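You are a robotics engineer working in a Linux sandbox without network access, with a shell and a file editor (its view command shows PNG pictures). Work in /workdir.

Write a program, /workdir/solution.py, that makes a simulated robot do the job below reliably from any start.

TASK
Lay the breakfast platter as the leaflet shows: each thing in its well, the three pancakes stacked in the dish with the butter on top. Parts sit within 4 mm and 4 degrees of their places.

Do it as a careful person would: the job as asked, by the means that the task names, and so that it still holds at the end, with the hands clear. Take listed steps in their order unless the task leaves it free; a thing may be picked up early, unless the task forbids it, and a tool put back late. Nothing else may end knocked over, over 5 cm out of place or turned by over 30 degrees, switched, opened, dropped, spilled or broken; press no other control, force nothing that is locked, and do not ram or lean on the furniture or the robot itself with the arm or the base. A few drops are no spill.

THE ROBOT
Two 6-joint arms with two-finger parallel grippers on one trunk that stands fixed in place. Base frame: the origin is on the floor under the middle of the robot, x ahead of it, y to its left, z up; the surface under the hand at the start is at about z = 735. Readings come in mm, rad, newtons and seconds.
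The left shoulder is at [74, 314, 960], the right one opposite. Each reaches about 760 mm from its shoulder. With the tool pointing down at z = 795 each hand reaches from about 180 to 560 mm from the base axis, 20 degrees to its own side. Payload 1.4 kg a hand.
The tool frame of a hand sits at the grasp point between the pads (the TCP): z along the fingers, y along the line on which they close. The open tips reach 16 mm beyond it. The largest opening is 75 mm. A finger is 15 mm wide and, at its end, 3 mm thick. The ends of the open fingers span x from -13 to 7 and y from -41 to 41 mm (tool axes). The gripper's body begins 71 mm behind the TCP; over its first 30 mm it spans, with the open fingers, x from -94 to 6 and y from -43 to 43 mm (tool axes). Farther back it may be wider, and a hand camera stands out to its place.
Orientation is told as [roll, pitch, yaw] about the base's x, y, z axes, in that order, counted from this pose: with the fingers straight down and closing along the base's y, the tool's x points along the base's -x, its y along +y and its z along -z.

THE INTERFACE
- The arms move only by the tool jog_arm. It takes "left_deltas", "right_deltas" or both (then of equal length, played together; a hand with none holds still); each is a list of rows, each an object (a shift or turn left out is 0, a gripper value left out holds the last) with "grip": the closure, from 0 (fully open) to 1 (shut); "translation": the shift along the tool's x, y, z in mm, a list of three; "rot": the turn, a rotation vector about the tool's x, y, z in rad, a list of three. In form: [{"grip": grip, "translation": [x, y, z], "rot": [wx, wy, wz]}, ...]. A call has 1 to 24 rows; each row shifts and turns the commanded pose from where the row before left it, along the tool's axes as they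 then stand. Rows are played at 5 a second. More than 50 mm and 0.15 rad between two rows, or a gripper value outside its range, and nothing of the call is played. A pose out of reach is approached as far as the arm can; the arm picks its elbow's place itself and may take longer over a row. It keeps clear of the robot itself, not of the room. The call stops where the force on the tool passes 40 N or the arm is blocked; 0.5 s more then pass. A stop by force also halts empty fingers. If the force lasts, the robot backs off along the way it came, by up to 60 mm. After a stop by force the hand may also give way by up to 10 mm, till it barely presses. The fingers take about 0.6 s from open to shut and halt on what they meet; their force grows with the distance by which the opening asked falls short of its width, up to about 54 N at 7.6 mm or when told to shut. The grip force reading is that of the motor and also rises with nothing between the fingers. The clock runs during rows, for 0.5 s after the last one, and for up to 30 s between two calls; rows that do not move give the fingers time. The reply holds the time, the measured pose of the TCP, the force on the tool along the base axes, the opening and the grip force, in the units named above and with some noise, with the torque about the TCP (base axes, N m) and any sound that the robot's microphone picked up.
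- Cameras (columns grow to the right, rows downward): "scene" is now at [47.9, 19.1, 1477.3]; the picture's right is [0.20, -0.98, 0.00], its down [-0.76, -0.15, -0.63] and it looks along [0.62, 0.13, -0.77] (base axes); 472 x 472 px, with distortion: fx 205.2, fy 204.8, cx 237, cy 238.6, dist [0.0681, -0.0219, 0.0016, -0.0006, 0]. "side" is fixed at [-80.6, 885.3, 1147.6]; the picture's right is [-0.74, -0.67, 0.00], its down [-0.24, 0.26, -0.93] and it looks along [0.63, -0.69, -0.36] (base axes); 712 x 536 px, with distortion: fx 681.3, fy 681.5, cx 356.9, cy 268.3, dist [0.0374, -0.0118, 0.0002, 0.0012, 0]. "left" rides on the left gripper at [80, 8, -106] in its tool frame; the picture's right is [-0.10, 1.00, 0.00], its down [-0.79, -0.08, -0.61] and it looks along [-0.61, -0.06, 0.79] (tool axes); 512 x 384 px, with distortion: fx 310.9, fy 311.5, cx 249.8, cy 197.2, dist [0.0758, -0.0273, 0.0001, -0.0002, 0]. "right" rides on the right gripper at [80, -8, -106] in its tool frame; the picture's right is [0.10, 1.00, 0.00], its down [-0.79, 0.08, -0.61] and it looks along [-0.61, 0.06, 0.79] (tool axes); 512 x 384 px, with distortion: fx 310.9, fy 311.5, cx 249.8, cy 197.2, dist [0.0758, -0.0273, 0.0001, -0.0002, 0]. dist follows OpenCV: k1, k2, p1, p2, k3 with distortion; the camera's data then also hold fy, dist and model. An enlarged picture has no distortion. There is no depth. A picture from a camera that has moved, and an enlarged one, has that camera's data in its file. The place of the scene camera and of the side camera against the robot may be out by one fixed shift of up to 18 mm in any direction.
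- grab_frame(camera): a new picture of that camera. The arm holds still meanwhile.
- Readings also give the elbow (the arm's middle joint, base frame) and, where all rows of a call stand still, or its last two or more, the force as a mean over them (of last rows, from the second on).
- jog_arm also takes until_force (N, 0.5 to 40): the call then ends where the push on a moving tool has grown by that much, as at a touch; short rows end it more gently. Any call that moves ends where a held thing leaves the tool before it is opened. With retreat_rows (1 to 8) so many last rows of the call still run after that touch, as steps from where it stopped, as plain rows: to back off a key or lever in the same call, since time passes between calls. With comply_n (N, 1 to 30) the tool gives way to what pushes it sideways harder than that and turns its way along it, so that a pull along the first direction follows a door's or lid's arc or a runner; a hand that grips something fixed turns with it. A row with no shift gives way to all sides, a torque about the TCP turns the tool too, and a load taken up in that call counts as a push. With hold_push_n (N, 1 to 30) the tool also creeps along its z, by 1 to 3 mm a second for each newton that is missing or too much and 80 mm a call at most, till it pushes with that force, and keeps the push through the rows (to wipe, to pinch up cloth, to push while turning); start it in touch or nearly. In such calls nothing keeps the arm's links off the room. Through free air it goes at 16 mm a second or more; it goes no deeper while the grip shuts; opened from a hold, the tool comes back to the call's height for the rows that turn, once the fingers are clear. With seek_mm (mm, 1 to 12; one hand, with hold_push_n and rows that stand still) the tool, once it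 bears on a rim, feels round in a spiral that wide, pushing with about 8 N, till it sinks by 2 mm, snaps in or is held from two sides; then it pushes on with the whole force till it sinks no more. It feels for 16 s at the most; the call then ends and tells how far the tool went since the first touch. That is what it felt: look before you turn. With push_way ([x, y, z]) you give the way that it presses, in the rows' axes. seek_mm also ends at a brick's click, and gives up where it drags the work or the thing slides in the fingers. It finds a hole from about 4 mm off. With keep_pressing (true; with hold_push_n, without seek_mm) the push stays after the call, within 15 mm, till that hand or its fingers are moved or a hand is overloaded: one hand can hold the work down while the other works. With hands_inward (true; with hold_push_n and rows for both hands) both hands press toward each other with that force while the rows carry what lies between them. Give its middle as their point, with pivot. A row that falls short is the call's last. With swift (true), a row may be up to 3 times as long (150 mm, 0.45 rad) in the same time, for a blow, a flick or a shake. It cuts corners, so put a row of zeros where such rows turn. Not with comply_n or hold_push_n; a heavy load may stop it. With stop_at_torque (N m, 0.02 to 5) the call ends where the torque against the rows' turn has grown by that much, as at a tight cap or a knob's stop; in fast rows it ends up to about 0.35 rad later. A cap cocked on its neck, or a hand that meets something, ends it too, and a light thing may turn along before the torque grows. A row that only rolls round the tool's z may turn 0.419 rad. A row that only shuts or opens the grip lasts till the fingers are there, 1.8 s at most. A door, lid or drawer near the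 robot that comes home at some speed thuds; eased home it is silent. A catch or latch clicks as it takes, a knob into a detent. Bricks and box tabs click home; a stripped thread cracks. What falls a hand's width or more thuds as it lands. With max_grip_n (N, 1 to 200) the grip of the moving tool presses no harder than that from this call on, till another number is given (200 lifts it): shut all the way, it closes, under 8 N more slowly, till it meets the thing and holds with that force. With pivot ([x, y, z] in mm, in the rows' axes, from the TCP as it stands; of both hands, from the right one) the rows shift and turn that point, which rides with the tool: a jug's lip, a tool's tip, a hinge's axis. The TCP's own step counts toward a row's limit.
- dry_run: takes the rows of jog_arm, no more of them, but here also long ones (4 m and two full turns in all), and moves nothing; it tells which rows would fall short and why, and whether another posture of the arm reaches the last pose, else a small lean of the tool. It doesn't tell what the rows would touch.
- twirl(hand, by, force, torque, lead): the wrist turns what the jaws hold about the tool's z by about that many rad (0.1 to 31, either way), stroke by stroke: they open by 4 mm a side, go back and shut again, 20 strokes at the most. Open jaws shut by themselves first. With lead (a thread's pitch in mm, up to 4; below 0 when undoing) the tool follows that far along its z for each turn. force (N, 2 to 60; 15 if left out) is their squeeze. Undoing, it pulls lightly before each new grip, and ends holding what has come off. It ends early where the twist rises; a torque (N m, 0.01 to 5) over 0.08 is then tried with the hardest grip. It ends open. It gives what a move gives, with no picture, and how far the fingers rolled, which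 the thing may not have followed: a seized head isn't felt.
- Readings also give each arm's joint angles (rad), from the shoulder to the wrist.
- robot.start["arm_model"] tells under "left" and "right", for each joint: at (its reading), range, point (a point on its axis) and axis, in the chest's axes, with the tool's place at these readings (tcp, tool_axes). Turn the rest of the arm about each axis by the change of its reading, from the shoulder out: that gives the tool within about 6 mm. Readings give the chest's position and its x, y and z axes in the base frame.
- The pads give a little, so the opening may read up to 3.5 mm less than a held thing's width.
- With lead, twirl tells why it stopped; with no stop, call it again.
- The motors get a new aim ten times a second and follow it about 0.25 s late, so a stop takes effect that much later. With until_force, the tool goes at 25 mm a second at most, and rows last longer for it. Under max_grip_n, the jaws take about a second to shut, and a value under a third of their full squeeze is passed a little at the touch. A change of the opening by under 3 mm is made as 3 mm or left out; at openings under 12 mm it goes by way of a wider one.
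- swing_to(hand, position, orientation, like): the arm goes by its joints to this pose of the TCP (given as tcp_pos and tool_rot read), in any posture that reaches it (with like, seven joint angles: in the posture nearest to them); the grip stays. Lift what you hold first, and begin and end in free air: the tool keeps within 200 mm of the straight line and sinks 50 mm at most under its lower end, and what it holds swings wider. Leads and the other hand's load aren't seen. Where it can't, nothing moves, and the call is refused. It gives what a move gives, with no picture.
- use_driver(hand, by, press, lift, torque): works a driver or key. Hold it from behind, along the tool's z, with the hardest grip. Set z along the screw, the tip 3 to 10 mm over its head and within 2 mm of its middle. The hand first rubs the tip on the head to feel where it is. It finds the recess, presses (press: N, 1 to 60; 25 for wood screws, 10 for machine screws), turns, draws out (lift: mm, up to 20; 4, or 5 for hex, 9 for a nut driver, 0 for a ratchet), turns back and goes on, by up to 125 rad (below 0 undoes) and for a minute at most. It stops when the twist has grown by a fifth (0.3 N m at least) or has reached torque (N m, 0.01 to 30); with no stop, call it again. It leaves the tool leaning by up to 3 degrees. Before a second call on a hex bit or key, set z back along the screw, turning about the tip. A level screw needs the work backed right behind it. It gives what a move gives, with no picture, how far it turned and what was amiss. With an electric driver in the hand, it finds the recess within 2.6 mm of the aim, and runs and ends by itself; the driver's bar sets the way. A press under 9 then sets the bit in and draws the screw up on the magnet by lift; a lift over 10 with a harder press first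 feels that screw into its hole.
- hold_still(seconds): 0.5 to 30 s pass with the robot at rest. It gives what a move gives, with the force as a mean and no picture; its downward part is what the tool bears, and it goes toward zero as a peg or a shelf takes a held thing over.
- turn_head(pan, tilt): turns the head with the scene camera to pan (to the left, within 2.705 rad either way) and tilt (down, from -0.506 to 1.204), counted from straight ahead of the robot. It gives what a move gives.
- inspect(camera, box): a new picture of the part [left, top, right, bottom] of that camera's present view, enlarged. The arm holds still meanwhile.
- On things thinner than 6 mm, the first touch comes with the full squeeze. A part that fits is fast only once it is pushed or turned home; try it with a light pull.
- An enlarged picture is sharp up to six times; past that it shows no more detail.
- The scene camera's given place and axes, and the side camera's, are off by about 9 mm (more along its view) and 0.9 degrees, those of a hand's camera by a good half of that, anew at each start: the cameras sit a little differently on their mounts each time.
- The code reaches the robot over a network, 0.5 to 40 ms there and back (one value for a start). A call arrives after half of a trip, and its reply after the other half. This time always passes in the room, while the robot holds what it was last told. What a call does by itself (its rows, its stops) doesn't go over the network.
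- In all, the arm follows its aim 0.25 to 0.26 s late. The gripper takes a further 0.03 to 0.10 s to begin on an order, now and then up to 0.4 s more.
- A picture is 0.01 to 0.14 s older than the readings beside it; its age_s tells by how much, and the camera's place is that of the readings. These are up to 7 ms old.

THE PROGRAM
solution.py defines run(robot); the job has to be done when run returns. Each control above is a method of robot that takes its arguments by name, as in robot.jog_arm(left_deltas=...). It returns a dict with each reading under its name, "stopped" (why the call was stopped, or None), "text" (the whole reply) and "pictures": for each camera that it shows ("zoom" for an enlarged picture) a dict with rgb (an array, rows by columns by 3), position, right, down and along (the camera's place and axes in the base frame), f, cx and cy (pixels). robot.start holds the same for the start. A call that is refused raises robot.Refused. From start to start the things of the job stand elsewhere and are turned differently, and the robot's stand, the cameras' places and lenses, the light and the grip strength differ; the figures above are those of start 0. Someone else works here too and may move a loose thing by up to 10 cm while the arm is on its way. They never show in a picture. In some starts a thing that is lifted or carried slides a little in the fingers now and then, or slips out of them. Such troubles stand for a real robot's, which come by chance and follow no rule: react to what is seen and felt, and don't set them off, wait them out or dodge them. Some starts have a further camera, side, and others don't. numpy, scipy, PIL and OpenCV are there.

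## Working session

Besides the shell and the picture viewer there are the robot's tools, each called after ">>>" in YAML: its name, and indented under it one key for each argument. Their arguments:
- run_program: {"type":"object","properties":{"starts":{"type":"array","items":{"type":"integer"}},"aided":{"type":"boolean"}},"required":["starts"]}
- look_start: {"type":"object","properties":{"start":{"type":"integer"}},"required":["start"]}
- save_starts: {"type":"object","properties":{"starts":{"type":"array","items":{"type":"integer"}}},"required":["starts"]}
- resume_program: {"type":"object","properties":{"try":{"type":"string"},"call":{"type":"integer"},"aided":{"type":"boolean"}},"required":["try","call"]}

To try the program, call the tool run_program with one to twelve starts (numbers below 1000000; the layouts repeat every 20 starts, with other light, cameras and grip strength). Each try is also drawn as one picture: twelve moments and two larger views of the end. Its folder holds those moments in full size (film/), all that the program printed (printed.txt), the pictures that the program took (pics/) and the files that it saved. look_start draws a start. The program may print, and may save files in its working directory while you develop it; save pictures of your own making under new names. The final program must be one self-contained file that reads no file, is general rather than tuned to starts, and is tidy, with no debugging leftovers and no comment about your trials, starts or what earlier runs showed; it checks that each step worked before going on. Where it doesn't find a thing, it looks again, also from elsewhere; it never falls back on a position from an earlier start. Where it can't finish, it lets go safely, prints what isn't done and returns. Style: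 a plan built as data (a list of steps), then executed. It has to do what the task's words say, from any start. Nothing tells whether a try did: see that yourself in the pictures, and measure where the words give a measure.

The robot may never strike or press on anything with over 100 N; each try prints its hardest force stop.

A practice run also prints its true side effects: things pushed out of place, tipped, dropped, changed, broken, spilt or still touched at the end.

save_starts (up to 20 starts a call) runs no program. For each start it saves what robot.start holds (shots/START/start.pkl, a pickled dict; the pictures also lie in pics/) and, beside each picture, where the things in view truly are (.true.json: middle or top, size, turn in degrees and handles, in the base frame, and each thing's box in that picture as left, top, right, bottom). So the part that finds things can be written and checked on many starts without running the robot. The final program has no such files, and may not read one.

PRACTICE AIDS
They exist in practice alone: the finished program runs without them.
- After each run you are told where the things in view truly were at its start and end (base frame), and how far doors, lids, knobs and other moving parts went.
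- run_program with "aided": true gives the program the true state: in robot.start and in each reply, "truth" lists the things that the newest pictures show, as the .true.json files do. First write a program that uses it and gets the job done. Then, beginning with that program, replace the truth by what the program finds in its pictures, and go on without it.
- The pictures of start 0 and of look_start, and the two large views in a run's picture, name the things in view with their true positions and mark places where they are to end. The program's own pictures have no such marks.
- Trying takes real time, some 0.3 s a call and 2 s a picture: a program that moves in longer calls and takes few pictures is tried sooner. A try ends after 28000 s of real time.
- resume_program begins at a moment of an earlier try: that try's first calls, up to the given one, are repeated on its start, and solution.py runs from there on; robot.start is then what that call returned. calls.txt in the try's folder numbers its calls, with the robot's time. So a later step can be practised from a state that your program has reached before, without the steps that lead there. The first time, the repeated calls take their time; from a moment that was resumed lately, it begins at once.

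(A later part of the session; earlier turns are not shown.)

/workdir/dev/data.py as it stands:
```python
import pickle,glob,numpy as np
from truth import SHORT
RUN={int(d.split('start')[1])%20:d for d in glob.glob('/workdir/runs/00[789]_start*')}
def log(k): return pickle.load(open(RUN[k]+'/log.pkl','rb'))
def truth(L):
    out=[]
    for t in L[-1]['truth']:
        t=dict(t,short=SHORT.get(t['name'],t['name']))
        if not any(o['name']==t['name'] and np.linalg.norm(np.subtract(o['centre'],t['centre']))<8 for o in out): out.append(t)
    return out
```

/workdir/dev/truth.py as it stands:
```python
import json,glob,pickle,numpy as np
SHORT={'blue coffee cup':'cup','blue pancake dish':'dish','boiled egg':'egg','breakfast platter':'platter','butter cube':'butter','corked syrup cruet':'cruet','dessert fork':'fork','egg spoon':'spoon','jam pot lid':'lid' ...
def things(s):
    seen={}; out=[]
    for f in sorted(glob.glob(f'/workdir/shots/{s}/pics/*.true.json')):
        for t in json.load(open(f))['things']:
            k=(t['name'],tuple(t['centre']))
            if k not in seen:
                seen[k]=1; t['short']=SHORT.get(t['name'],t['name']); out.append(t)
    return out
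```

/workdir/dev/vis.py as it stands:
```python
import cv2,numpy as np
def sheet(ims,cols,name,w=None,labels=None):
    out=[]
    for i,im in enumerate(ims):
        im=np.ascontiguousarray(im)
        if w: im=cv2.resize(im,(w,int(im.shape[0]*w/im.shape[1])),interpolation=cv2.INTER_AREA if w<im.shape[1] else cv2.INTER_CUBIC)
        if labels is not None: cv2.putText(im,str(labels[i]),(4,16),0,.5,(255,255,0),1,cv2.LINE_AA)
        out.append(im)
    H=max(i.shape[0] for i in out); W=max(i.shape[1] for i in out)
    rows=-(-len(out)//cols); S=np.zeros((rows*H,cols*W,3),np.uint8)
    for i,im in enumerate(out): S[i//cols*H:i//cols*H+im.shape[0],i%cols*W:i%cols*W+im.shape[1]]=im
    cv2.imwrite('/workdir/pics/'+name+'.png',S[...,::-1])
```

View /workdir/pics/hz.png

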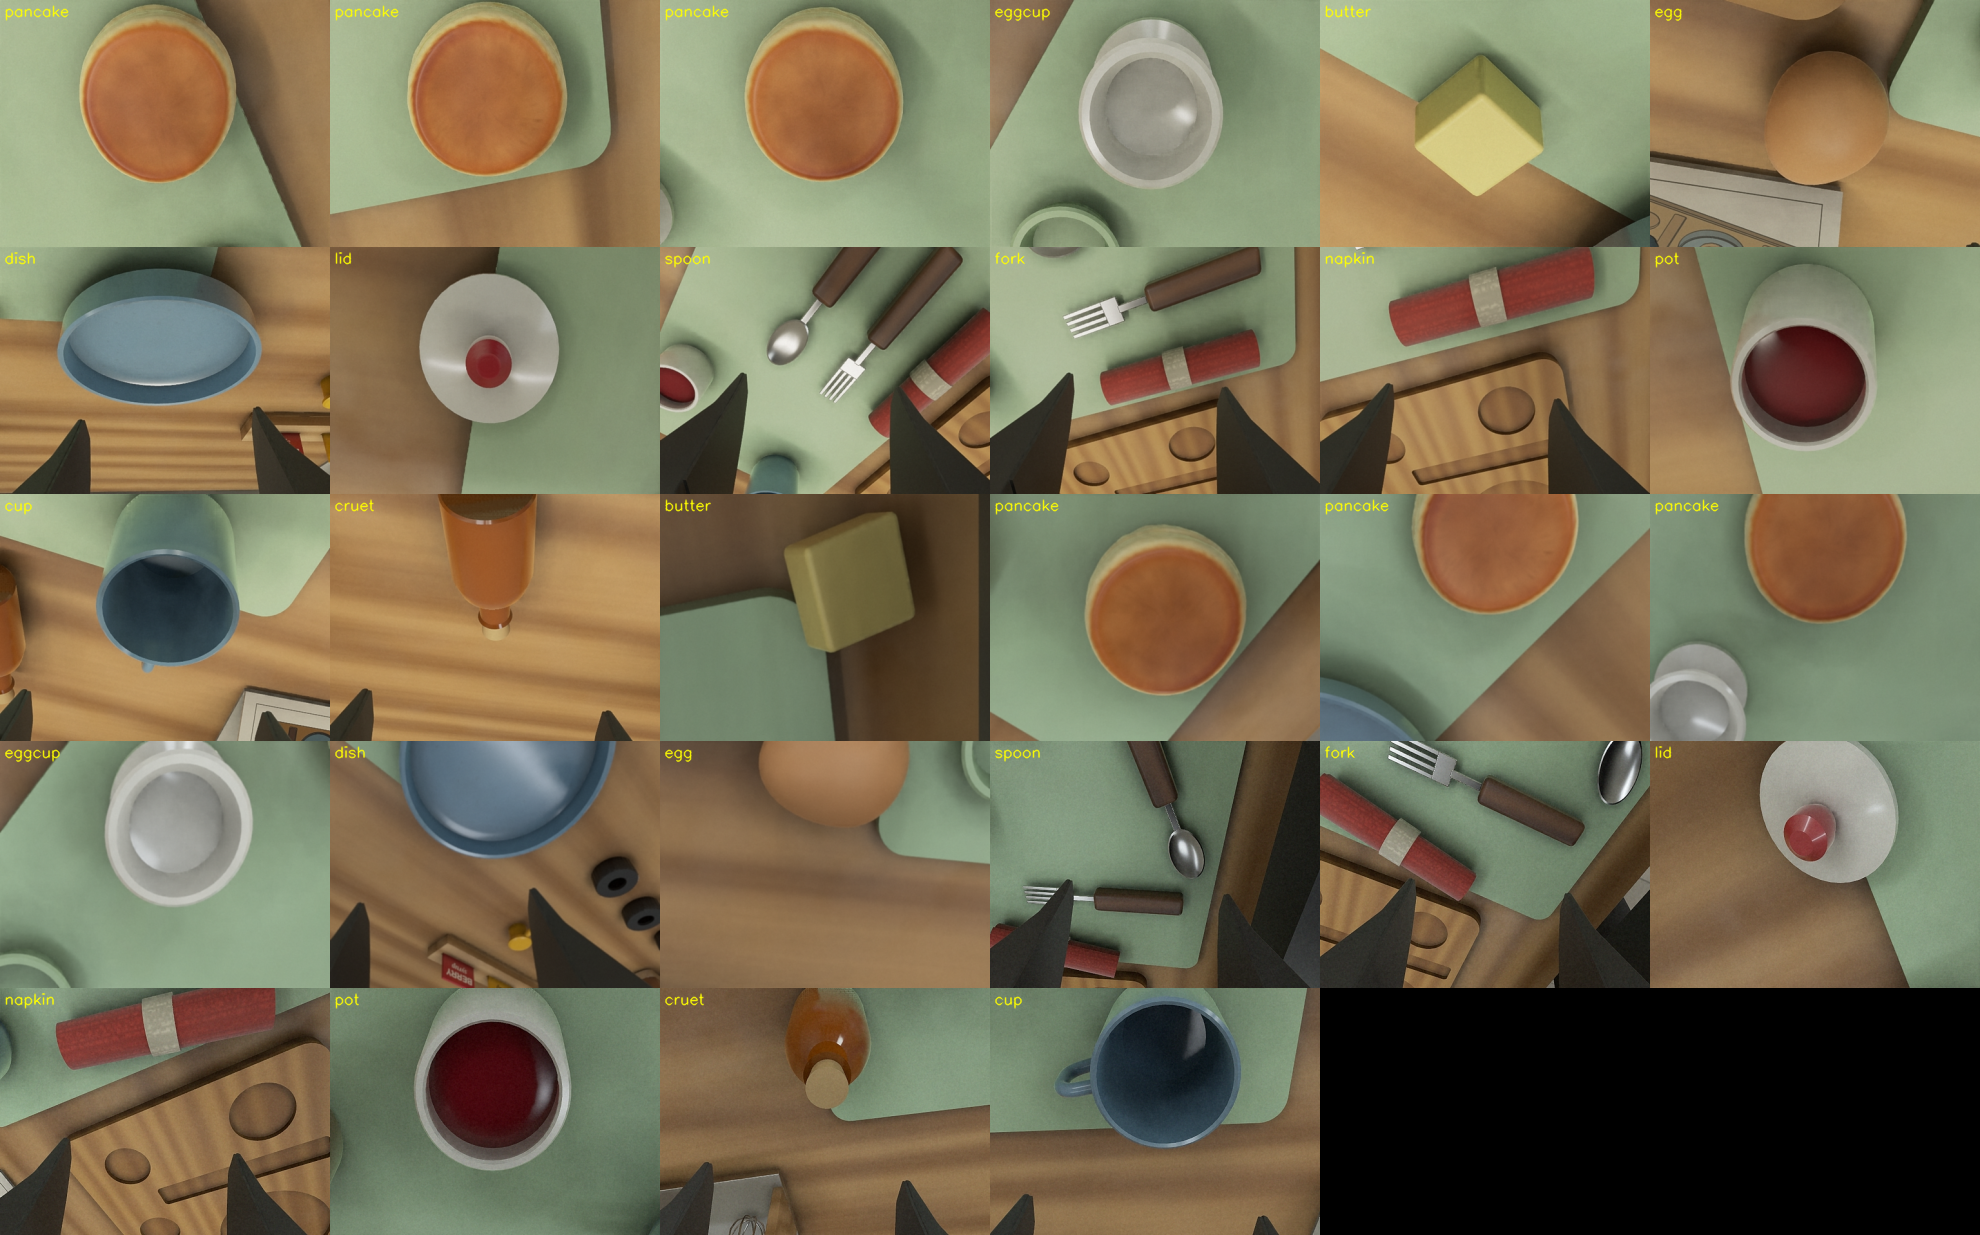

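View /workdir/pics/sz.png

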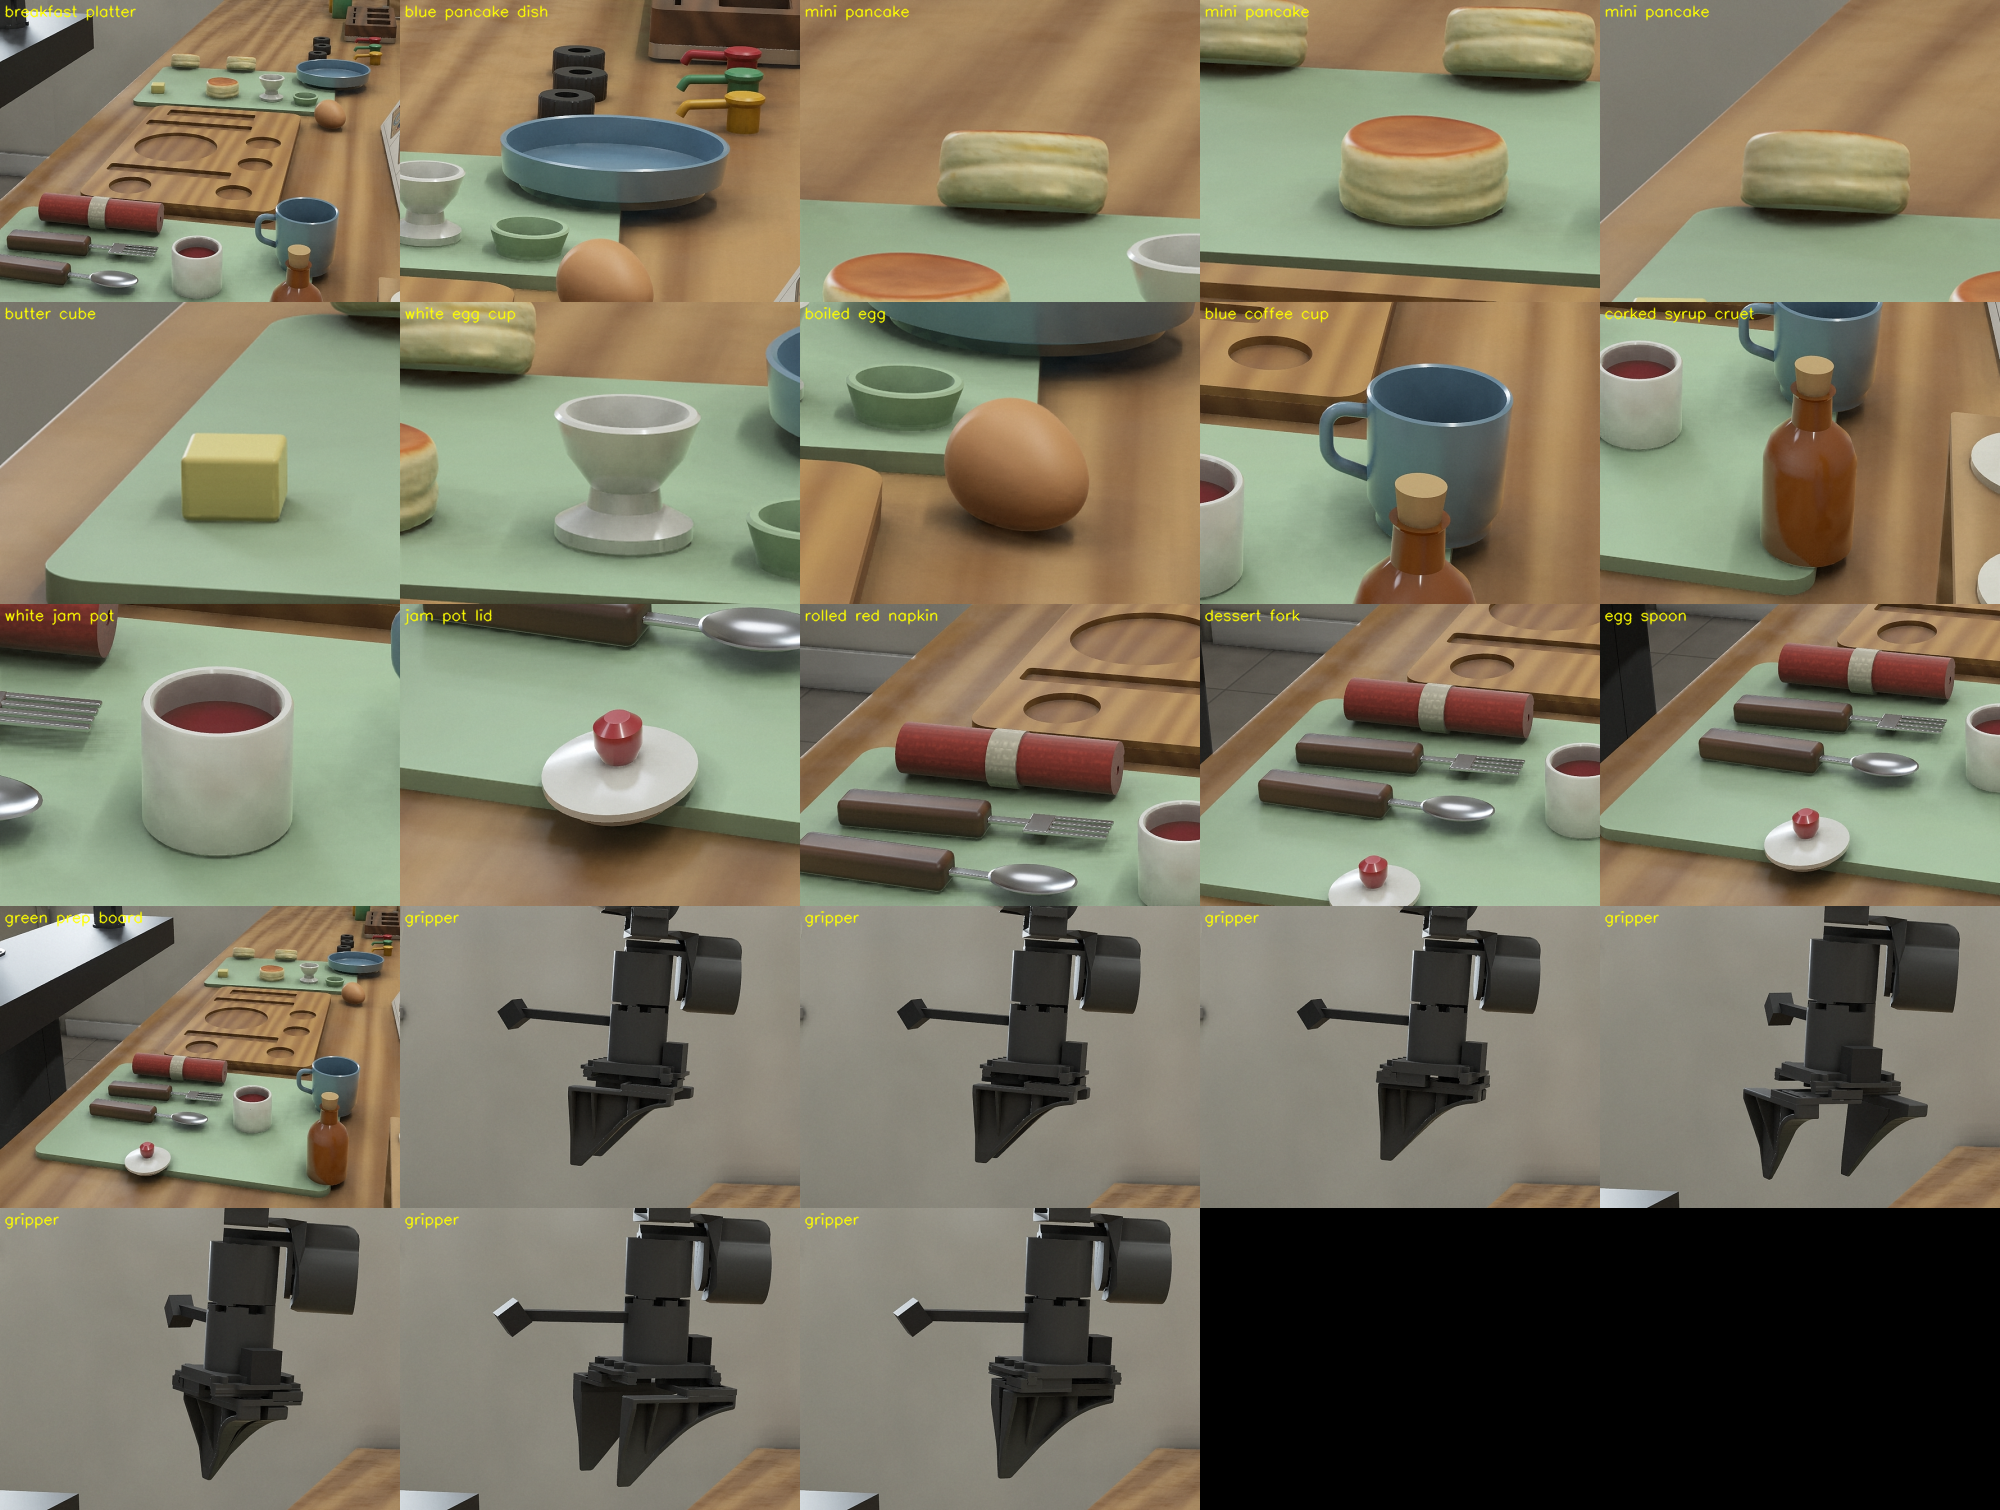

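```bash
mkdir -p /workdir/dev/src; cd /workdir/dev/src; cat > a_geometry.py <<'E'
"""Lay the breakfast platter as its leaflet shows.

The platter serves as a calibration target for the head camera and for both arms. Each thing is
found by its colour, measured by fitting its outline, carried (by way of a resting place where one
grasp cannot do it), set down, and measured again. Lengths are in mm, angles in rad.
"""
import re
from dataclasses import dataclass, field

import cv2
import numpy as np
from scipy.spatial.transform import Rotation

# ---------------------------------------------------------------- geometry

UP = np.array([0., 0., 1.])
DOWN = np.diag([-1., 1., -1.])      # tool axes with the fingers pointing down
DEG = np.pi / 180


class Trouble(Exception):
    """A step did not go as planned; the scene has to be looked at again."""


def turn(vector):
    return cv2.Rodrigues(np.array(vector, float))[0]


def rot_x(a):
    c, s = np.cos(a), np.sin(a)
    return np.array([[1, 0, 0], [0, c, -s], [0, s, c]])


def rot_y(a):
    c, s = np.cos(a), np.sin(a)
    return np.array([[c, 0, s], [0, 1, 0], [-s, 0, c]])


def rot_z(a):
    c, s = np.cos(a), np.sin(a)
    return np.array([[c, -s, 0], [s, c, 0], [0, 0, 1]])


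def turn_of(R):
    return Rotation.from_matrix(R[..., :3, :3]).as_rotvec()


def pose(R=np.eye(3), p=(0, 0, 0)):
    T = np.eye(4)
    T[:3, :3], T[:3, 3] = R, p
    return T


def inverse(T):
    return pose(T[:3, :3].T, -T[:3, :3].T @ T[:3, 3])


def apply(T, points):
    return points @ np.swapaxes(T[..., :3, :3], -1, -2) + (T[:3, 3] if T.ndim == 2 else T[..., None, :3, 3])


def shifted(T, by):
    T = T.copy()
    T[..., :3, 3] += by
    return T


def twisted(T, x, about):
    """T moved by x[:3] and turned by x[3:] about a point, along the world's axes."""
    R = turn(x[3:])
    return pose(R, about - R @ about + x[:3]) @ T


def twist_between(A, B, about):
    """The x for which twisted(A, x, about) is B."""
    D = B @ inverse(A)
    return np.r_[apply(D, about) - about, turn_of(D)]


def unit(v):
    return v / (np.linalg.norm(v, axis=-1, keepdims=True) + 1e-12)


def aligning(a, b):
    """The smallest rotation that takes direction a to direction b."""
    axis = np.cross(a, b)
    return turn(unit(axis + (1e-9, 0, 0)) * np.arctan2(np.linalg.norm(axis), np.dot(a, b)))


def heading(T):
    return np.arctan2(T[1, 0], T[0, 0])


def wrap(a, period=2 * np.pi):
    return (a + period / 2) % period - period / 2


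def around(n):
    return np.arange(n) * 2 * np.pi / n

E
cat > b_shapes.py <<'E'

# ---------------------------------------------------------------- shapes of the things

def lathe(profile, sides=40):
    """Rings and their colours for a turned part; profile rows are (radius, z, colour up to the next row)."""
    a = around(sides)
    return ([np.c_[r * np.cos(a), r * np.sin(a), z + 0 * a] for r, z, _ in profile], [row[2] for row in profile])


def bar(x0, x1, width, z0, z1, colour, bevel=0., y=0.):
    """Rings for a bar along x with rounded edges."""
    a = np.repeat(around(4), 3) + np.tile([0, np.pi / 4, np.pi / 2], 4)
    corner = np.sign(np.repeat(np.c_[np.cos(around(4) + .8), np.sin(around(4) + .8)], 3, 0))
    half, bevel = np.array([width, z1 - z0]) / 2, max(bevel, .05)

    def ring(x, radius, scale=1):
        return np.c_[x + 0 * a, (corner * (half - bevel) + radius * np.c_[np.cos(a), np.sin(a)]) * scale + (y, (z0 + z1) / 2)]
    rings = [ring(x0, 0, 0), ring(x0, .01), ring(x0 + .3 * bevel, .7 * bevel), ring(x0 + bevel, bevel),
             ring(x1 - bevel, bevel), ring(x1 - .3 * bevel, .7 * bevel), ring(x1, .01), ring(x1, 0, 0)]
    return rings, [colour] * 8


def ellipsoid(centre, radii, colour):
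    rings, colours = lathe([(np.sin(a), -np.cos(a), colour) for a in np.linspace(0, np.pi, 9)], 20)
    return [ring * radii + centre for ring in rings], colours


def tube(path, radius, colour):
    """Rings for a round rod along a path of (x, z) points."""
    path = np.insert(np.array(path, float), 1, 0, axis=1)
    normals = np.cross((0, 1, 0), unit(np.gradient(path, axis=0)))
    a = around(8)[:, None]
    return [p + radius * (np.cos(a) * n + np.sin(a) * (0, 1, 0)) for p, n in zip(path, normals)], [colour] * len(path)


class Shape:
    """A coloured triangle mesh with its origin half way up, and the edges that show in a picture."""

    def __init__(self, *parts, creases=()):
        vertices, faces, colours = [], [], []
        for rings, ring_colours in parts:
            n, first = len(rings[0]), len(vertices)
            vertices += list(np.vstack(rings))
            for i, colour in enumerate(ring_colours[:-1]):
                for j in range(n):
                    a, b = first + i * n + j, first + i * n + (j + 1) % n
                    faces += [(a, b, b + n), (a, b + n, a + n)]
                    colours += [colour] * 2
        V = np.array(vertices)
        self.height = np.ptp(V[:, 2])
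        self.vertices = V = V - UP * (V[:, 2].min() + self.height / 2)
        self.radius = np.linalg.norm(V, axis=1).max()
        faces = np.array(faces)
        normals = np.cross(V[faces[:, 1]] - V[faces[:, 0]], V[faces[:, 2]] - V[faces[:, 0]])
        area = np.linalg.norm(normals, axis=1) / 2
        real = area > 1e-7
        self.faces, self.normals, self.colours, area = faces[real], unit(normals[real]), np.array(colours)[real], area[real]
        sides = {}
        for f, face in enumerate(self.faces.tolist()):
            for k in range(3):
                sides.setdefault(tuple(sorted((face[k], face[k - 1]))), []).append(f)
        table = np.array([edge + tuple(pair) for edge, pair in sides.items() if len(pair) == 2])
        self.edges, self.beside = table[:, :2], table[:, 2:]
        ring_of = self.edges // len(parts[0][0][0])
        self.creased = (ring_of[:, 0] == ring_of[:, 1]) & np.isin(ring_of[:, 0], creases)
        count = int(area.sum() / 8)
        picked = np.searchsorted(np.cumsum(area), (np.arange(count) + .5) * area.sum() / count)
        rng = np.random.default_rng(0)
        self.point_face = picked = rng.permutation(picked)
        self.points = np.einsum('nk,nkd->nd', rng.dirichlet((1, 1, 1), count), V[self.faces[picked]])

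E
cat > c_parts.py <<'E'

PROFILES = {
    'dish': [(0, 0, 'blue'), (54, 0, 'blue'), (54, 5, 'blue'), (65, 5, 'blue'), (66, 27, 'blue'), (62.5, 27, 'blue'), (62, 8, 'blue'), (0, 8, '')],
    'pancake': [(0, 0, 'crust'), (25, 0, 'crumb'), (27, 2.5, 'crumb'), (27.5, 7, 'crumb'), (27.5, 17, 'crumb'), (27, 21.5, 'crumb'), (25, 24, 'crust'), (0, 24, '')],
    'egg cup': [(0, 0, 'white'), (20, 0, 'white'), (20, 3.5, 'white'), (10, 8, 'white'), (9, 14, 'white'), (16, 24, 'white'), (21, 37, 'white'), (20.5, 38, 'white'), (18, 38, 'white'), (13, 24, 'white'), (0, 18, '')],
    'egg': [(21.5 * np.sin(a) * (1 + .12 * np.cos(a)), 27 - 27 * np.cos(a), 'shell') for a in np.linspace(0, np.pi, 19)],
    'cup': [(0, 0, 'blue'), (23.5, 0, 'blue'), (24, 5, 'blue'), (28, 8, 'blue'), (29.5, 59, 'blue'), (26.5, 59, 'blue'), (25, 9, 'blue'), (0, 9, '')],
    'cruet': [(0, 0, 'amber'), (20, 0, 'amber'), (21, 1, 'amber'), (21, 48, 'amber'), (19, 55, 'amber'), (14, 61, 'amber'), (8.5, 64, 'amber'), (8.5, 76, 'amber'), (10, 77.5, 'amber'), (7.5, 78, 'cork'), (8.5, 90, 'cork'), (0, 90, '')],
    'pot': [(0, 0, 'white'), (22, 0, 'white'), (23, 1, 'white'), (23, 39.5, 'white'), (19.5, 40, 'white'), (19.5, 30, 'jam'), (0, 30, '')],
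    'lid': [(0, 0, 'white'), (18, 0, 'white'), (18.5, 6, 'white'), (24, 6, 'white'), (24, 8, 'white'), (5, 13, 'red'), (7, 18, 'red'), (7.5, 23, 'red'), (4, 27, 'red'), (0, 27, '')],
    'napkin': [(0, 0, 'red'), (15, 0, 'red'), (15, 56, 'band'), (16, 56.1, 'band'), (16, 73.9, 'band'), (15, 74, 'red'), (15, 130, 'red'), (0, 130, '')],
    'ring': [(0, 0, 'green'), (15, 0, 'green'), (18, 14, 'green'), (15.5, 14, 'green'), (13, 3, 'green'), (0, 3, '')],
}
CREASES = {'dish': (5,), 'pancake': (6,), 'egg cup': (8,), 'cup': (5,), 'pot': (4, 5), 'napkin': (3, 4), 'cruet': (9,), 'ring': (3,)}
EXTRA = {'cup': [tube([(29, 47), (40, 47), (45, 44), (47, 38), (46, 26), (42, 19), (36, 17), (28, 17)], 3, 'blue')]}
def make(name, profile=None):
    return Shape(lathe(profile or PROFILES[name]), *EXTRA.get(name, ()), creases=CREASES.get(name, ()))
SHAPES = {name: make(name) for name in PROFILES}
SHAPES['butter'] = Shape(bar(-11, 11, 22, 0, 15, 'butter', 1.2))
SHAPES['fork'] = Shape(bar(-76, 9, 18, 0, 16, 'handle', 3), bar(9, 32, 6, 6.5, 9.5, 'steel'), bar(32, 76, 20, 6.5, 9.5, 'steel'))
SHAPES['spoon'] = Shape(bar(-76, 9, 18, 0, 16, 'handle', 3), bar(9, 32, 6, 6.5, 9.5, 'steel'), ellipsoid((53, 0, 8), (23, 14, 5), 'steel'))

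E
cat > d_vision.py <<'E'

# ---------------------------------------------------------------- pictures and outline fitting

def sample(image, uv):
    flat = uv.astype(np.float32).reshape(len(uv), -1, 2)
    values = cv2.remap(image, flat[..., 0], flat[..., 1], cv2.INTER_LINEAR, borderMode=cv2.BORDER_REPLICATE)
    return values.reshape(uv.shape[:-1] + image.shape[2:])


class View:
    """A picture with its lens. `told` is the camera's pose as read, `pose` the best estimate of it."""

    def __init__(self, picture, camera):
        self.camera, self.rgb = camera, picture['rgb']
        self.focal = np.array([picture['f'], picture.get('fy', picture['f'])], float)
        self.centre = np.array([picture['cx'], picture['cy']], float)
        self.lens = np.array(picture['dist'], float) if picture.get('dist') is not None else None
        self.size = np.array(self.rgb.shape[1::-1])
        u, _, vt = np.linalg.svd(np.stack([picture['right'], picture['down'], picture['along']], 1))
        self.told = self.pose = pose(u @ vt, picture['position'])
        self.slack = 1.         # how far the whole view may be off
        self.blockers = []      # triangles that hide what lies behind them
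        log = np.log(cv2.GaussianBlur(self.rgb.astype(np.float32), (0, 0), .7) + 10)
        self.tone = log @ np.array([[.3, 1, .5], [.55, -1, .5], [.15, 0, -1]], np.float32)  # lightness, red, yellow

    def project(self, points):
        d = (points - self.pose[:3, 3]) @ self.pose[:3, :3]
        x = np.clip(d[..., :2] / np.maximum(d[..., 2:], 1e-3), -3, 3)
        if self.lens is not None:
            k1, k2, p1, p2 = self.lens[:4]
            a, b = x[..., 0], x[..., 1]
            r2 = np.minimum(a * a + b * b, 2.5)
            g = 1 + k1 * r2 + k2 * r2 * r2
            x = np.stack([a * g + 2 * p1 * a * b + p2 * (r2 + 2 * a * a), b * g + p1 * (r2 + 2 * b * b) + 2 * p2 * a * b], -1)
        return x * self.focal + self.centre

    def rays(self, uv):
        x = (np.asarray(uv, float) - self.centre) / self.focal
        if self.lens is not None:
            x = cv2.undistortPoints(x.reshape(-1, 1, 2), np.eye(3), self.lens).reshape(x.shape)
        return np.concatenate([x, np.ones(x.shape[:-1] + (1,))], -1) @ self.pose[:3, :3].T

    def on_plane(self, uv, z):
        d = self.rays(uv)
        return self.pose[:3, 3] + d * (z - self.pose[2, 3]) / np.minimum(d[..., 2:], -1e-3)

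    def mm_per_pixel(self, points):
        return np.maximum((points - self.pose[:3, 3]) @ self.pose[:3, 2], 20) / self.focal[0]

    def contains(self, uv, margin=3):
        return ((uv > margin) & (uv < self.size - 1 - margin)).all(-1)

    def sees(self, points, triangles=(), skin=1.):
        """Which points lie in the picture with no triangle in front of them."""
        eye = self.pose[:3, 3]
        seen = self.contains(self.project(points))
        d = (points - eye).astype(np.float32)
        reach = 1 - skin / np.linalg.norm(d, axis=1, keepdims=True)
        for corners in triangles:
            a, b, c = (corners - eye).astype(np.float32).transpose(1, 0, 2)
            ab, bc, ca = np.cross(a, b), np.cross(b, c), np.cross(c, a)
            volume = (a * bc).sum(1)
            front, todo = volume < 0, np.flatnonzero(seen)
            u, v, w = d[todo] @ ab[front].T, d[todo] @ bc[front].T, d[todo] @ ca[front].T
            seen[todo] = ~((u <= 0) & (v <= 0) & (w <= 0) & ((u + v + w) * reach[todo] < volume[front])).any(1)
        return seen


def outline(shape, T, view, hiding=(), count=160):
    """Points on the shape's visible edges, their directions, and the share of all that is in sight."""
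    eye = apply(inverse(T), view.pose[:3, 3])
    facing = (((eye - shape.vertices[shape.faces[:, 0]]) * shape.normals).sum(1) > 0)[shape.beside]
    chosen = np.flatnonzero((facing[:, 0] != facing[:, 1]) | (shape.creased & facing[:, 0]))
    a, b = shape.vertices[shape.edges[chosen]].transpose(1, 0, 2)
    length = np.linalg.norm(np.cross(b - a, unit(a - eye)), axis=1)
    run = np.cumsum(length)
    at = (np.arange(count) + .5) * run[-1] / count
    k = np.searchsorted(run, at)
    t = (run[k] - at) / length[k]
    points, along = apply(T, b[k] + t[:, None] * (a - b)[k]), unit((b - a)[k]) @ T[:3, :3].T
    inward = unit(np.cross(along, points - view.pose[:3, 3])) * np.where(facing[chosen[k], 0], 1, -1)[:, None]
    own = [apply(T, shape.vertices)[shape.faces]]
    seen = view.sees(points + .1 * inward, own, 2.5) | view.sees(points - .1 * inward, own, 2.5)
    in_picture = view.contains(view.project(points))
    whole = seen.sum() + .8 * (~in_picture).sum()
    seen[seen] = view.sees(points[seen], hiding)
    outline.last = (shape.edges[chosen[k]][seen], t[seen])
    return points[seen], along[seen], seen.sum() / max(whole, 1)


def find_edges(view, points, along, reach, darker=None):
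    """Search across each model edge for the picture's edge, within about `reach` mm.

    Returns the direction of the search, how far the edge lies that way, and its clearness from 0 to 1.
    With `darker`, only an edge counts that is darker toward that side.
    """
    across = unit(np.cross(along, points - view.pose[:3, 3]))
    if darker is not None:
        across *= -np.sign((across * darker).sum(1, keepdims=True))
    uv = view.project(points)
    step = view.project(points + .1 * across) - uv
    scale = np.linalg.norm(step, axis=1) / .1 + 1e-6
    tangent = unit(view.project(points + .1 * along) - uv)
    span = np.maximum(reach * scale, 1.5)
    pitch = np.maximum(span / 12, .5)
    s = np.arange(-16, 17) * pitch[:, None]
    line = uv[:, None] + s[..., None] * unit(step)[:, None]
    profile = sum(sample(view.tone, line + k * tangent[:, None]) for k in (-1.5, 0, 1.5)) / 3
    change, s = profile[:, 2:] - profile[:, :-2], s[:, 1:-1]
    strength = change[..., 0] if darker is not None else np.linalg.norm(change * (1, 2, 1.5), axis=-1)
    peak = np.pad((strength[:, 1:-1] >= strength[:, :-2]) & (strength[:, 1:-1] > strength[:, 2:]), ((0, 0), (1, 1)))
    merit = peak * np.sqrt(np.maximum(strength, 0)) * np.exp(-.5 * (s / span[:, None]) ** 2)
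    i, k = np.arange(len(uv)), np.clip(merit.argmax(1), 1, s.shape[1] - 2)
    a, b, c = strength[i, k - 1], strength[i, k], strength[i, k + 1]
    offset = s[i, k] + pitch * np.clip(.5 * (a - c) / np.minimum(a - 2 * b + c, -1e-6), -1, 1)
    clear = np.clip((b - .012) / .04, 0, 1) * (merit.max(1) > 0) * view.contains(uv + offset[:, None] * unit(step))
    return across, offset / scale, clear

E
cd ..; cat > build.sh <<'E'
#!/bin/bash
# usage: build.sh [extra.py]  -> dev/sol.py (library) and solution.py
cd /workdir/dev; cat src/*.py > sol.py; cat sol.py "$@" > ../solution.py
E
chmod +x build.sh; cat src/*.py > sol.py; time python -c "
from sol import *
for k,s in SHAPES.items():
    V=s.vertices[s.faces]; print(k,len(s.faces),len(s.points),s.height,round(np.einsum('nd,nd->n',V[:,0],np.cross(V[:,1],V[:,2])).sum()/6))"
```

```text
dish 480 5603 27.0 110570
pancake 480 1028 24.0 55151
egg cup 720 1016 38.0 18057
egg 1360 850 54.0 51816
cup 592 3013 59.0 45254
cruet 800 1440 90.0 86934
pot 400 1269 40.0 54116
lid 640 648 27.0 15434
napkin 480 1741 130.0 93250
ring 320 498 14.0 4951
butter 144 268 15.0 7163
fork 432 1031 16.0 26333
spoon 568 1052 16.0 30074
real	0m0.452s
user	0m0.554s
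sys	0m0.051s
```

```bash
cd /workdir/dev/src; cat >> d_vision.py <<'E'

@dataclass
class Fit:
    pose: np.ndarray
    information: np.ndarray     # inverse covariance of a twist about the pose's origin
    match: list                 # for each view, the share of the edges in sight that were found
    sight: list                 # for each view, the share of the edges that are in sight


def fit_edges(T, views, edges_of, reaches, prior=None):
    """Move T until the model's edges lie on those of the pictures.

    edges_of(T, view) gives (points, directions, share in sight, darker side);
    prior(T) gives weighted rows (A, b) of further equations A x = b for the twist x.
    """
    shifts = np.zeros((len(views), 3))
    for reach in reaches:
        about, terms, sight = T[:3, 3], [], []
        for view, shift in zip(views, shifts):
            points, along, share, darker = edges_of(shifted(T, shift), view)
            sight.append(share)
            if len(points) < 6:
                terms.append((np.zeros((1, 6)), np.zeros(1), np.zeros(1), np.ones(1)))
                continue
            across, offset, clear = find_edges(view, points, along, reach, darker)
            J = np.c_[across, np.cross(points - shift - about, across)]
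            terms.append((J, offset + across @ shift, clear, view.mm_per_pixel(points)))
        A, b = prior(T) if prior else (np.zeros((0, 6)), np.zeros(0))
        x = np.zeros(6)
        for softness in (1, .5, .3, .3):
            H, g, parts = A.T @ A + np.diag([.003] * 3 + [4.] * 3), A.T @ b, []
            for view, shift, (J, offset, clear, pixel) in zip(views, shifts, terms):
                miss = (offset - J @ x - J[:, :3] @ shift) / (softness * reach + .3 * pixel)
                weighted = J.T * (clear / (1 + miss ** 2) ** 2 / (.3 + .1 * reach + pixel) ** 2)
                Hv, gv = weighted @ J, weighted @ offset
                K = np.linalg.inv(Hv[:3, :3] + np.eye(3) / view.slack ** 2 * (len(views) > 1 or prior is not None or 1e6))
                H, g = H + Hv - Hv[:, :3] @ K @ Hv[:3], g + gv - Hv[:, :3] @ K @ gv[:3]
                parts.append((K, Hv, gv))
            x = np.linalg.solve(H, g)
            shifts = np.array([K @ (gv[:3] - Hv[:3] @ x) for K, Hv, gv in parts])
        T = twisted(T, x, about)
    match = [np.mean(clear * (np.abs(offset - J @ x - J[:, :3] @ shift) < .45 + .7 * pixel))
             for shift, (J, offset, clear, pixel) in zip(shifts, terms)]
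    return Fit(T, H, match, sight)


def pull_toward(T, goal, mm, rad):
    """Equations that keep T near a goal."""
    weights = np.repeat([1 / mm, 1 / rad], 3)
    return np.diag(weights), weights * twist_between(T, goal, T[:3, 3])

E
cat > e_platter.py <<'E'

# ---------------------------------------------------------------- the platter

TABLE, BOARD_TOP, PLATTER_TOP, WELL_DEPTH = 735., 743., 750., 5.
PLATTER_HALF, BOARD_HALF = np.array([115., 180.]), np.array([165., 120.])
ROUND_WELLS = {'dish': (-40, 0, 56), 'pot': (74, 40, 24), 'cruet': (74, -42, 22),
               'egg cup': (62, -135, 21), 'cup': (-62, -140, 25)}                                  # x, y, radius
SLOTS = {'napkin': (-20, 146, 67, 14), 'fork': (-28, 93, 78, 11.5), 'spoon': (-28, -88, 78, 11.5)}  # x, y, half sizes


def rectangle_edges(x, y, a, b, corner, step=7):
    """Points along a rectangle's sides, and the outward normals there."""
    u, v = (np.linspace(corner - half, half - corner, max(3, int(2 * (half - corner) / step))) for half in (a, b))
    rows = [(x + t, y + s * b, 0, s) for t in u for s in (-1, 1)] + [(x + s * a, y + t, s, 0) for t in v for s in (-1, 1)]
    return np.array(rows, float)


def platter_edges():
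    """The edges of the platter's top, and the direction of the darker side of each."""
    rows = [rectangle_edges(0, 0, *PLATTER_HALF, 22, 10)]
    rows += [rectangle_edges(*slot, 4) * (1, 1, -1, -1) for slot in SLOTS.values()]
    for x, y, r in ROUND_WELLS.values():
        a = around(int(r * 1.2))
        rows.append(np.c_[x + r * np.cos(a), y + r * np.sin(a), -np.cos(a), -np.sin(a)])
    rows = np.vstack(rows)
    return np.insert(rows[:, :2], 2, 0, axis=1), np.insert(rows[:, 2:], 2, 0, axis=1)


PLATTER_EDGES = platter_edges()


def wooden(tone):
    return (tone[..., 1] > .06) & (tone[..., 2] > .22)


def plan_view(view, image, z, centre, half, step):
    """The picture laid out on a level plane: rows along x, columns along y. Also tells which cells it covers."""
    x, y = (c + np.arange(-h, h + 1e-6, step) for c, h in zip(centre, half))
    points = np.stack(np.broadcast_arrays(x[:, None], y, z), -1)
    uv = view.project(points)
    return sample(image, uv), view.contains(uv), points


def search_platter(view, guess, spread, twist):
    """The level pose, within `spread` mm and `twist` rad of the guess, at which the platter's edges show best."""
    step, size = 2., 230
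    tone, covered, _ = plan_view(view, view.tone, guess[2, 3], guess[:2, 3], (size + spread,) * 2, step)
    usable = cv2.erode((wooden(tone) & covered).astype(np.uint8), np.ones((3, 3)))
    slope = np.stack(np.gradient(tone[..., 0]), -1) * usable[..., None]
    steep = np.linalg.norm(slope, axis=-1, keepdims=True)
    slope = cv2.GaussianBlur(slope * np.clip((steep - .015) / .04, 0, 1) / (steep + 1e-6), (0, 0), 1.3)
    best = (-np.inf,)
    for yaw in heading(guess) + np.arange(-twist, twist + 1e-6, 1.5 * DEG):
        points, darker = (p @ rot_z(yaw).T for p in PLATTER_EDGES)
        cells = np.round((points[:, :2] + size) / step).astype(int)
        template = np.zeros((int(2 * size / step) + 1,) * 2 + (2,), np.float32)
        template[cells[:, 0], cells[:, 1]] = -darker[:, :2]
        _, score, _, (j, i) = cv2.minMaxLoc(cv2.matchTemplate(slope.astype(np.float32), template, cv2.TM_CCORR))
        if score > best[0]:
            best = (score, pose(rot_z(yaw), guess[:3, 3] + (i * step - spread, j * step - spread, 0)))
    return best[1]


def fit_platter(view, T, reaches, hiding=(), prior=None):
    def edges_of(T, view):
        points, darker = apply(T, PLATTER_EDGES[0]), PLATTER_EDGES[1] @ T[:3, :3].T
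        seen = view.sees(points, hiding)
        for side in (-2.5, 2.5):
            seen &= wooden(sample(view.tone, view.project(points + side * darker)))
        return points[seen], np.cross(darker[seen], T[:3, 2]), seen.mean(), darker[seen]
    return fit_edges(T, [view], edges_of, reaches, prior)


def mosaic(tiles):
    """One large view from enlarged pictures that were all taken from the same place."""
    first = tiles[0]
    R = aligning(first.told[:3, 2], unit(sum(tile.rays(tile.size / 2) for tile in tiles))) @ first.told[:3, :3]
    corners = np.vstack([tile.rays(np.array([(0, 0), (1, 0), (0, 1), (1, 1)]) * tile.size) for tile in tiles]) @ R
    focal = min(tile.focal[0] for tile in tiles)
    corners = corners[:, :2] / corners[:, 2:] * focal
    low, size = corners.min(0), np.ptp(corners, axis=0).astype(int)
    grid = np.dstack(np.meshgrid(np.arange(size[0]) + low[0], np.arange(size[1]) + low[1], [focal]))
    points = (first.told[:3, 3] + grid @ R.T).astype(np.float32)
    total, weight = np.zeros(grid.shape, np.float32), np.full(grid.shape[:2] + (1,), 1e-6, np.float32)
    for tile in tiles:
        uv = tile.project(points)
        inside = np.clip(np.minimum(uv, tile.size - 1 - uv).min(-1, keepdims=True), 0, 20)
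        total, weight = total + inside * sample(tile.rgb, uv), weight + inside
    return View(dict(rgb=total / weight, f=focal, cx=-low[0], cy=-low[1], position=first.told[:3, 3],
                     right=R[:, 0], down=R[:, 1], along=R[:, 2]), first.camera)

E
cd ..; cat src/*.py > sol.py; cat > t3.py <<'E'
from sol import *
from data import *
from vis import *
import time
np.set_printoptions(precision=2,suppress=True,linewidth=190)
out={}
for k in range(20):
    L=log(k); t0=time.time()
    tiles=[View(l['pics']['zoom'],'scene') for l in L if l['tag']=='tile']
    M=mosaic(tiles); t1=time.time()
    T=search_platter(M,pose(p=(430,0,750)),200,12*DEG)
    f=fit_platter(M,T,(6,4,3,2,1.5,1,1)); t2=time.time()
    tp=[t for t in truth(L) if t['short']=='platter'][0]
    P=pose(rot_z((tp['yaw']+90)*DEG),(*tp['centre'][:2],750))
    print(k,M.size,f.pose[:3,3]-P[:3,3],turn_of(f.pose@inverse(P))/DEG,np.round(f.match+f.sight,2),round(t1-t0,2),round(t2-t1,2))
    res=[];cal=[]
    for i,l in enumerate(L):
        if l['tag']=='cal':
            h=l['k']['camera']; v=View(l['pics'][h],h)
            T=search_platter(v,P,60,9*DEG); g=fit_platter(v,T,(8,6,5,4,3,2,1.5,1,.7)); res.append(g.match[0])
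            cal.append(dict(hand=h,told=v.told,fit=g,r=l['r'],C=l['C'][h]))
    print('    ',np.array(res))
    out[k]=dict(P=P,scene=P@inverse(f.pose),cal=cal)
pickle.dump(out,open('cal20.pkl','wb'))
E
python t3.py
```

```text
0 [1388  745] [-26.78  -5.1    9.23] [ 0.03  0.66 -0.16] [0.99 1.  ] 0.95 0.21
     [0.9  0.98 0.97 0.94 0.96 0.9  0.87 0.95 0.96 0.93 0.97 0.97 0.9  0.91 0.92 0.19]
1 [1391  742] [-16.54  -9.81 -24.21] [-0.27  0.08 -0.21] [0.99 1.  ] 0.8 0.19
     [0.99 0.99 1.   1.   1.   0.98 0.96 0.99 1.   0.98 1.   0.99 1.   0.99 0.99 0.94]
2 [1387  743] [-5.42  4.34 -6.54] [-0.58 -0.31  1.03] [0.99 0.99] 0.76 0.19
     [0.14 0.97 0.99 0.99 0.99 0.33 0.96 1.   0.99 0.99 0.94 0.97 0.99 0.98 0.95 0.95]
3 [1394  744] [ 8.2  -6.63 -1.69] [-0.03  0.46 -1.08] [1. 1.] 0.71 0.18
     [1.   0.98 0.98 0.95 0.95 0.99 0.92 0.93 1.   0.99 0.41 0.99 0.97 0.24 0.19 0.16]
4 [1393  742] [-29.28  13.84   5.37] [0.43 0.44 0.14] [0.99 1.  ] 0.79 0.18
     [0.29 1.   0.97 0.99 0.99 0.99 1.   0.44 1.   0.99 0.98 0.98 0.99 0.99 1.   0.95]
5 [1395  742] [21.61 -9.12 18.47] [-0.05 -1.34 -0.34] [1. 1.] 0.71 0.19
     [0.99 0.99 0.99 0.93 0.92 0.98 0.52 0.99 0.92 0.99 0.91 1.   0.99 0.98 0.96 0.93]
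6 [1394  742] [-18.7    3.28   4.88] [0.02 0.03 0.73] [1. 1.] 0.7 0.19
     [0.98 0.97 1.   0.93 0.94 0.91 0.94 1.   0.99 0.97 0.99 0.96 0.98 0.94 0.89 0.91]
7 [1391  743] [25.51  9.9  -4.59] [ 0.22 -1.11  0.21] [1. 1.] 0.65 0.19
     [0.98 0.99 0.98 0.95 0.98 0.98 0.98 0.98 0.99 0.39 1.   0.46 0.99 0.53 1.   0.95]
8 [1387  742] [-20.26  -9.51  -0.57] [-0.62  0.28  0.16] [0.99 1.  ] 0.65 0.19
     [0.99 0.96 1.   0.94 0.98 0.93 0.94 0.97 1.   0.94 0.95 0.94 0.9  0.95 0.98 0.86]
9 [1393  744] [20.   -0.37  8.55] [ 0.21 -0.74  0.87] [1. 1.] 0.73 0.18
     [1.   0.34 0.99 1.   1.   0.94 0.98 0.98 0.99 1.   0.98 0.95 0.1  0.1  0.96 0.14]
10 [1394  743] [-16.11 -29.71   0.56] [-1.06 -0.06 -0.58] [1. 1.] 0.7 0.19
     [0.98 0.97 0.98 0.92 0.98 0.99 0.99 0.98 0.94 0.92 0.99 0.98 0.95 0.9  0.26 0.16]
11 [1396  745] [-26.74   7.11  -2.31] [-0.61  0.65  0.17] [0.96 1.  ] 0.74 0.18
     [0.98 0.93 0.96 0.93 0.91 0.91 0.88 0.9  0.94 0.94 0.94 0.93 0.94 0.95 0.93 0.95]
12 [1397  743] [-0.59 -2.97 -5.32] [ 0.63  0.18 -0.1 ] [1. 1.] 0.71 0.19
     [0.99 1.   0.31 1.   0.28 0.99 0.33 0.99 0.09 1.   0.99 1.   1.   0.98 0.99 0.98]
13 [1389  745] [-5.32 21.38 -7.92] [ 0.68 -0.19  0.26] [1. 1.] 0.67 0.17
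     [0.99 0.99 1.   0.34 0.97 0.97 1.   0.98 0.97 1.   0.99 0.98 0.97 0.98 0.98 0.97]
14 [1388  743] [ 1.8  -3.58  4.09] [-0.79 -1.15 -0.48] [1. 1.] 0.69 0.17
     [0.94 0.99 0.92 0.99 0.92 0.94 0.97 0.86 1.   0.98 0.99 0.98 0.3  0.97 0.97 0.95]
15 [1396  743] [-10.31  -6.13   5.45] [-0.66 -0.12 -0.27] [1. 1.] 0.85 0.21
     [0.2  0.98 1.   1.   1.   0.35 0.19 0.98 0.93 0.99 0.99 0.99 0.95 0.95 0.89 0.97]
16 [1387  743] [25.5  16.44  9.  ] [ 0.53 -1.03  0.28] [1. 1.] 0.63 0.17
     [0.15 0.14 0.25 0.3  0.23 0.23 1.   0.97 0.97 0.96 0.36 0.91 0.98 0.92 0.98 0.97]
17 [1390  746] [ 8.97  9.05 21.94] [-0.45 -1.05 -0.13] [0.99 0.99] 0.63 0.17
     [0.97 0.99 0.96 0.98 0.97 0.98 0.96 0.96 0.98 0.33 0.96 0.98 0.32 0.17 0.96 0.26]
18 [1392  744] [-2.95 -6.29 -3.44] [-0.77 -0.01  0.73] [0.97 1.  ] 0.74 0.18
     [0.94 0.97 0.94 0.95 0.98 0.95 0.96 0.84 0.93 0.99 0.96 0.95 0.89 0.91 0.93 0.94]
19 [1387  739] [19.49  2.6  18.38] [-1.13 -0.98  1.  ] [1. 1.] 0.71 0.18
     [0.94 0.99 0.98 0.97 0.23 0.89 0.88 0.88 0.96 0.98 0.19 0.27 0.89 0.92 0.91 0.85]
```

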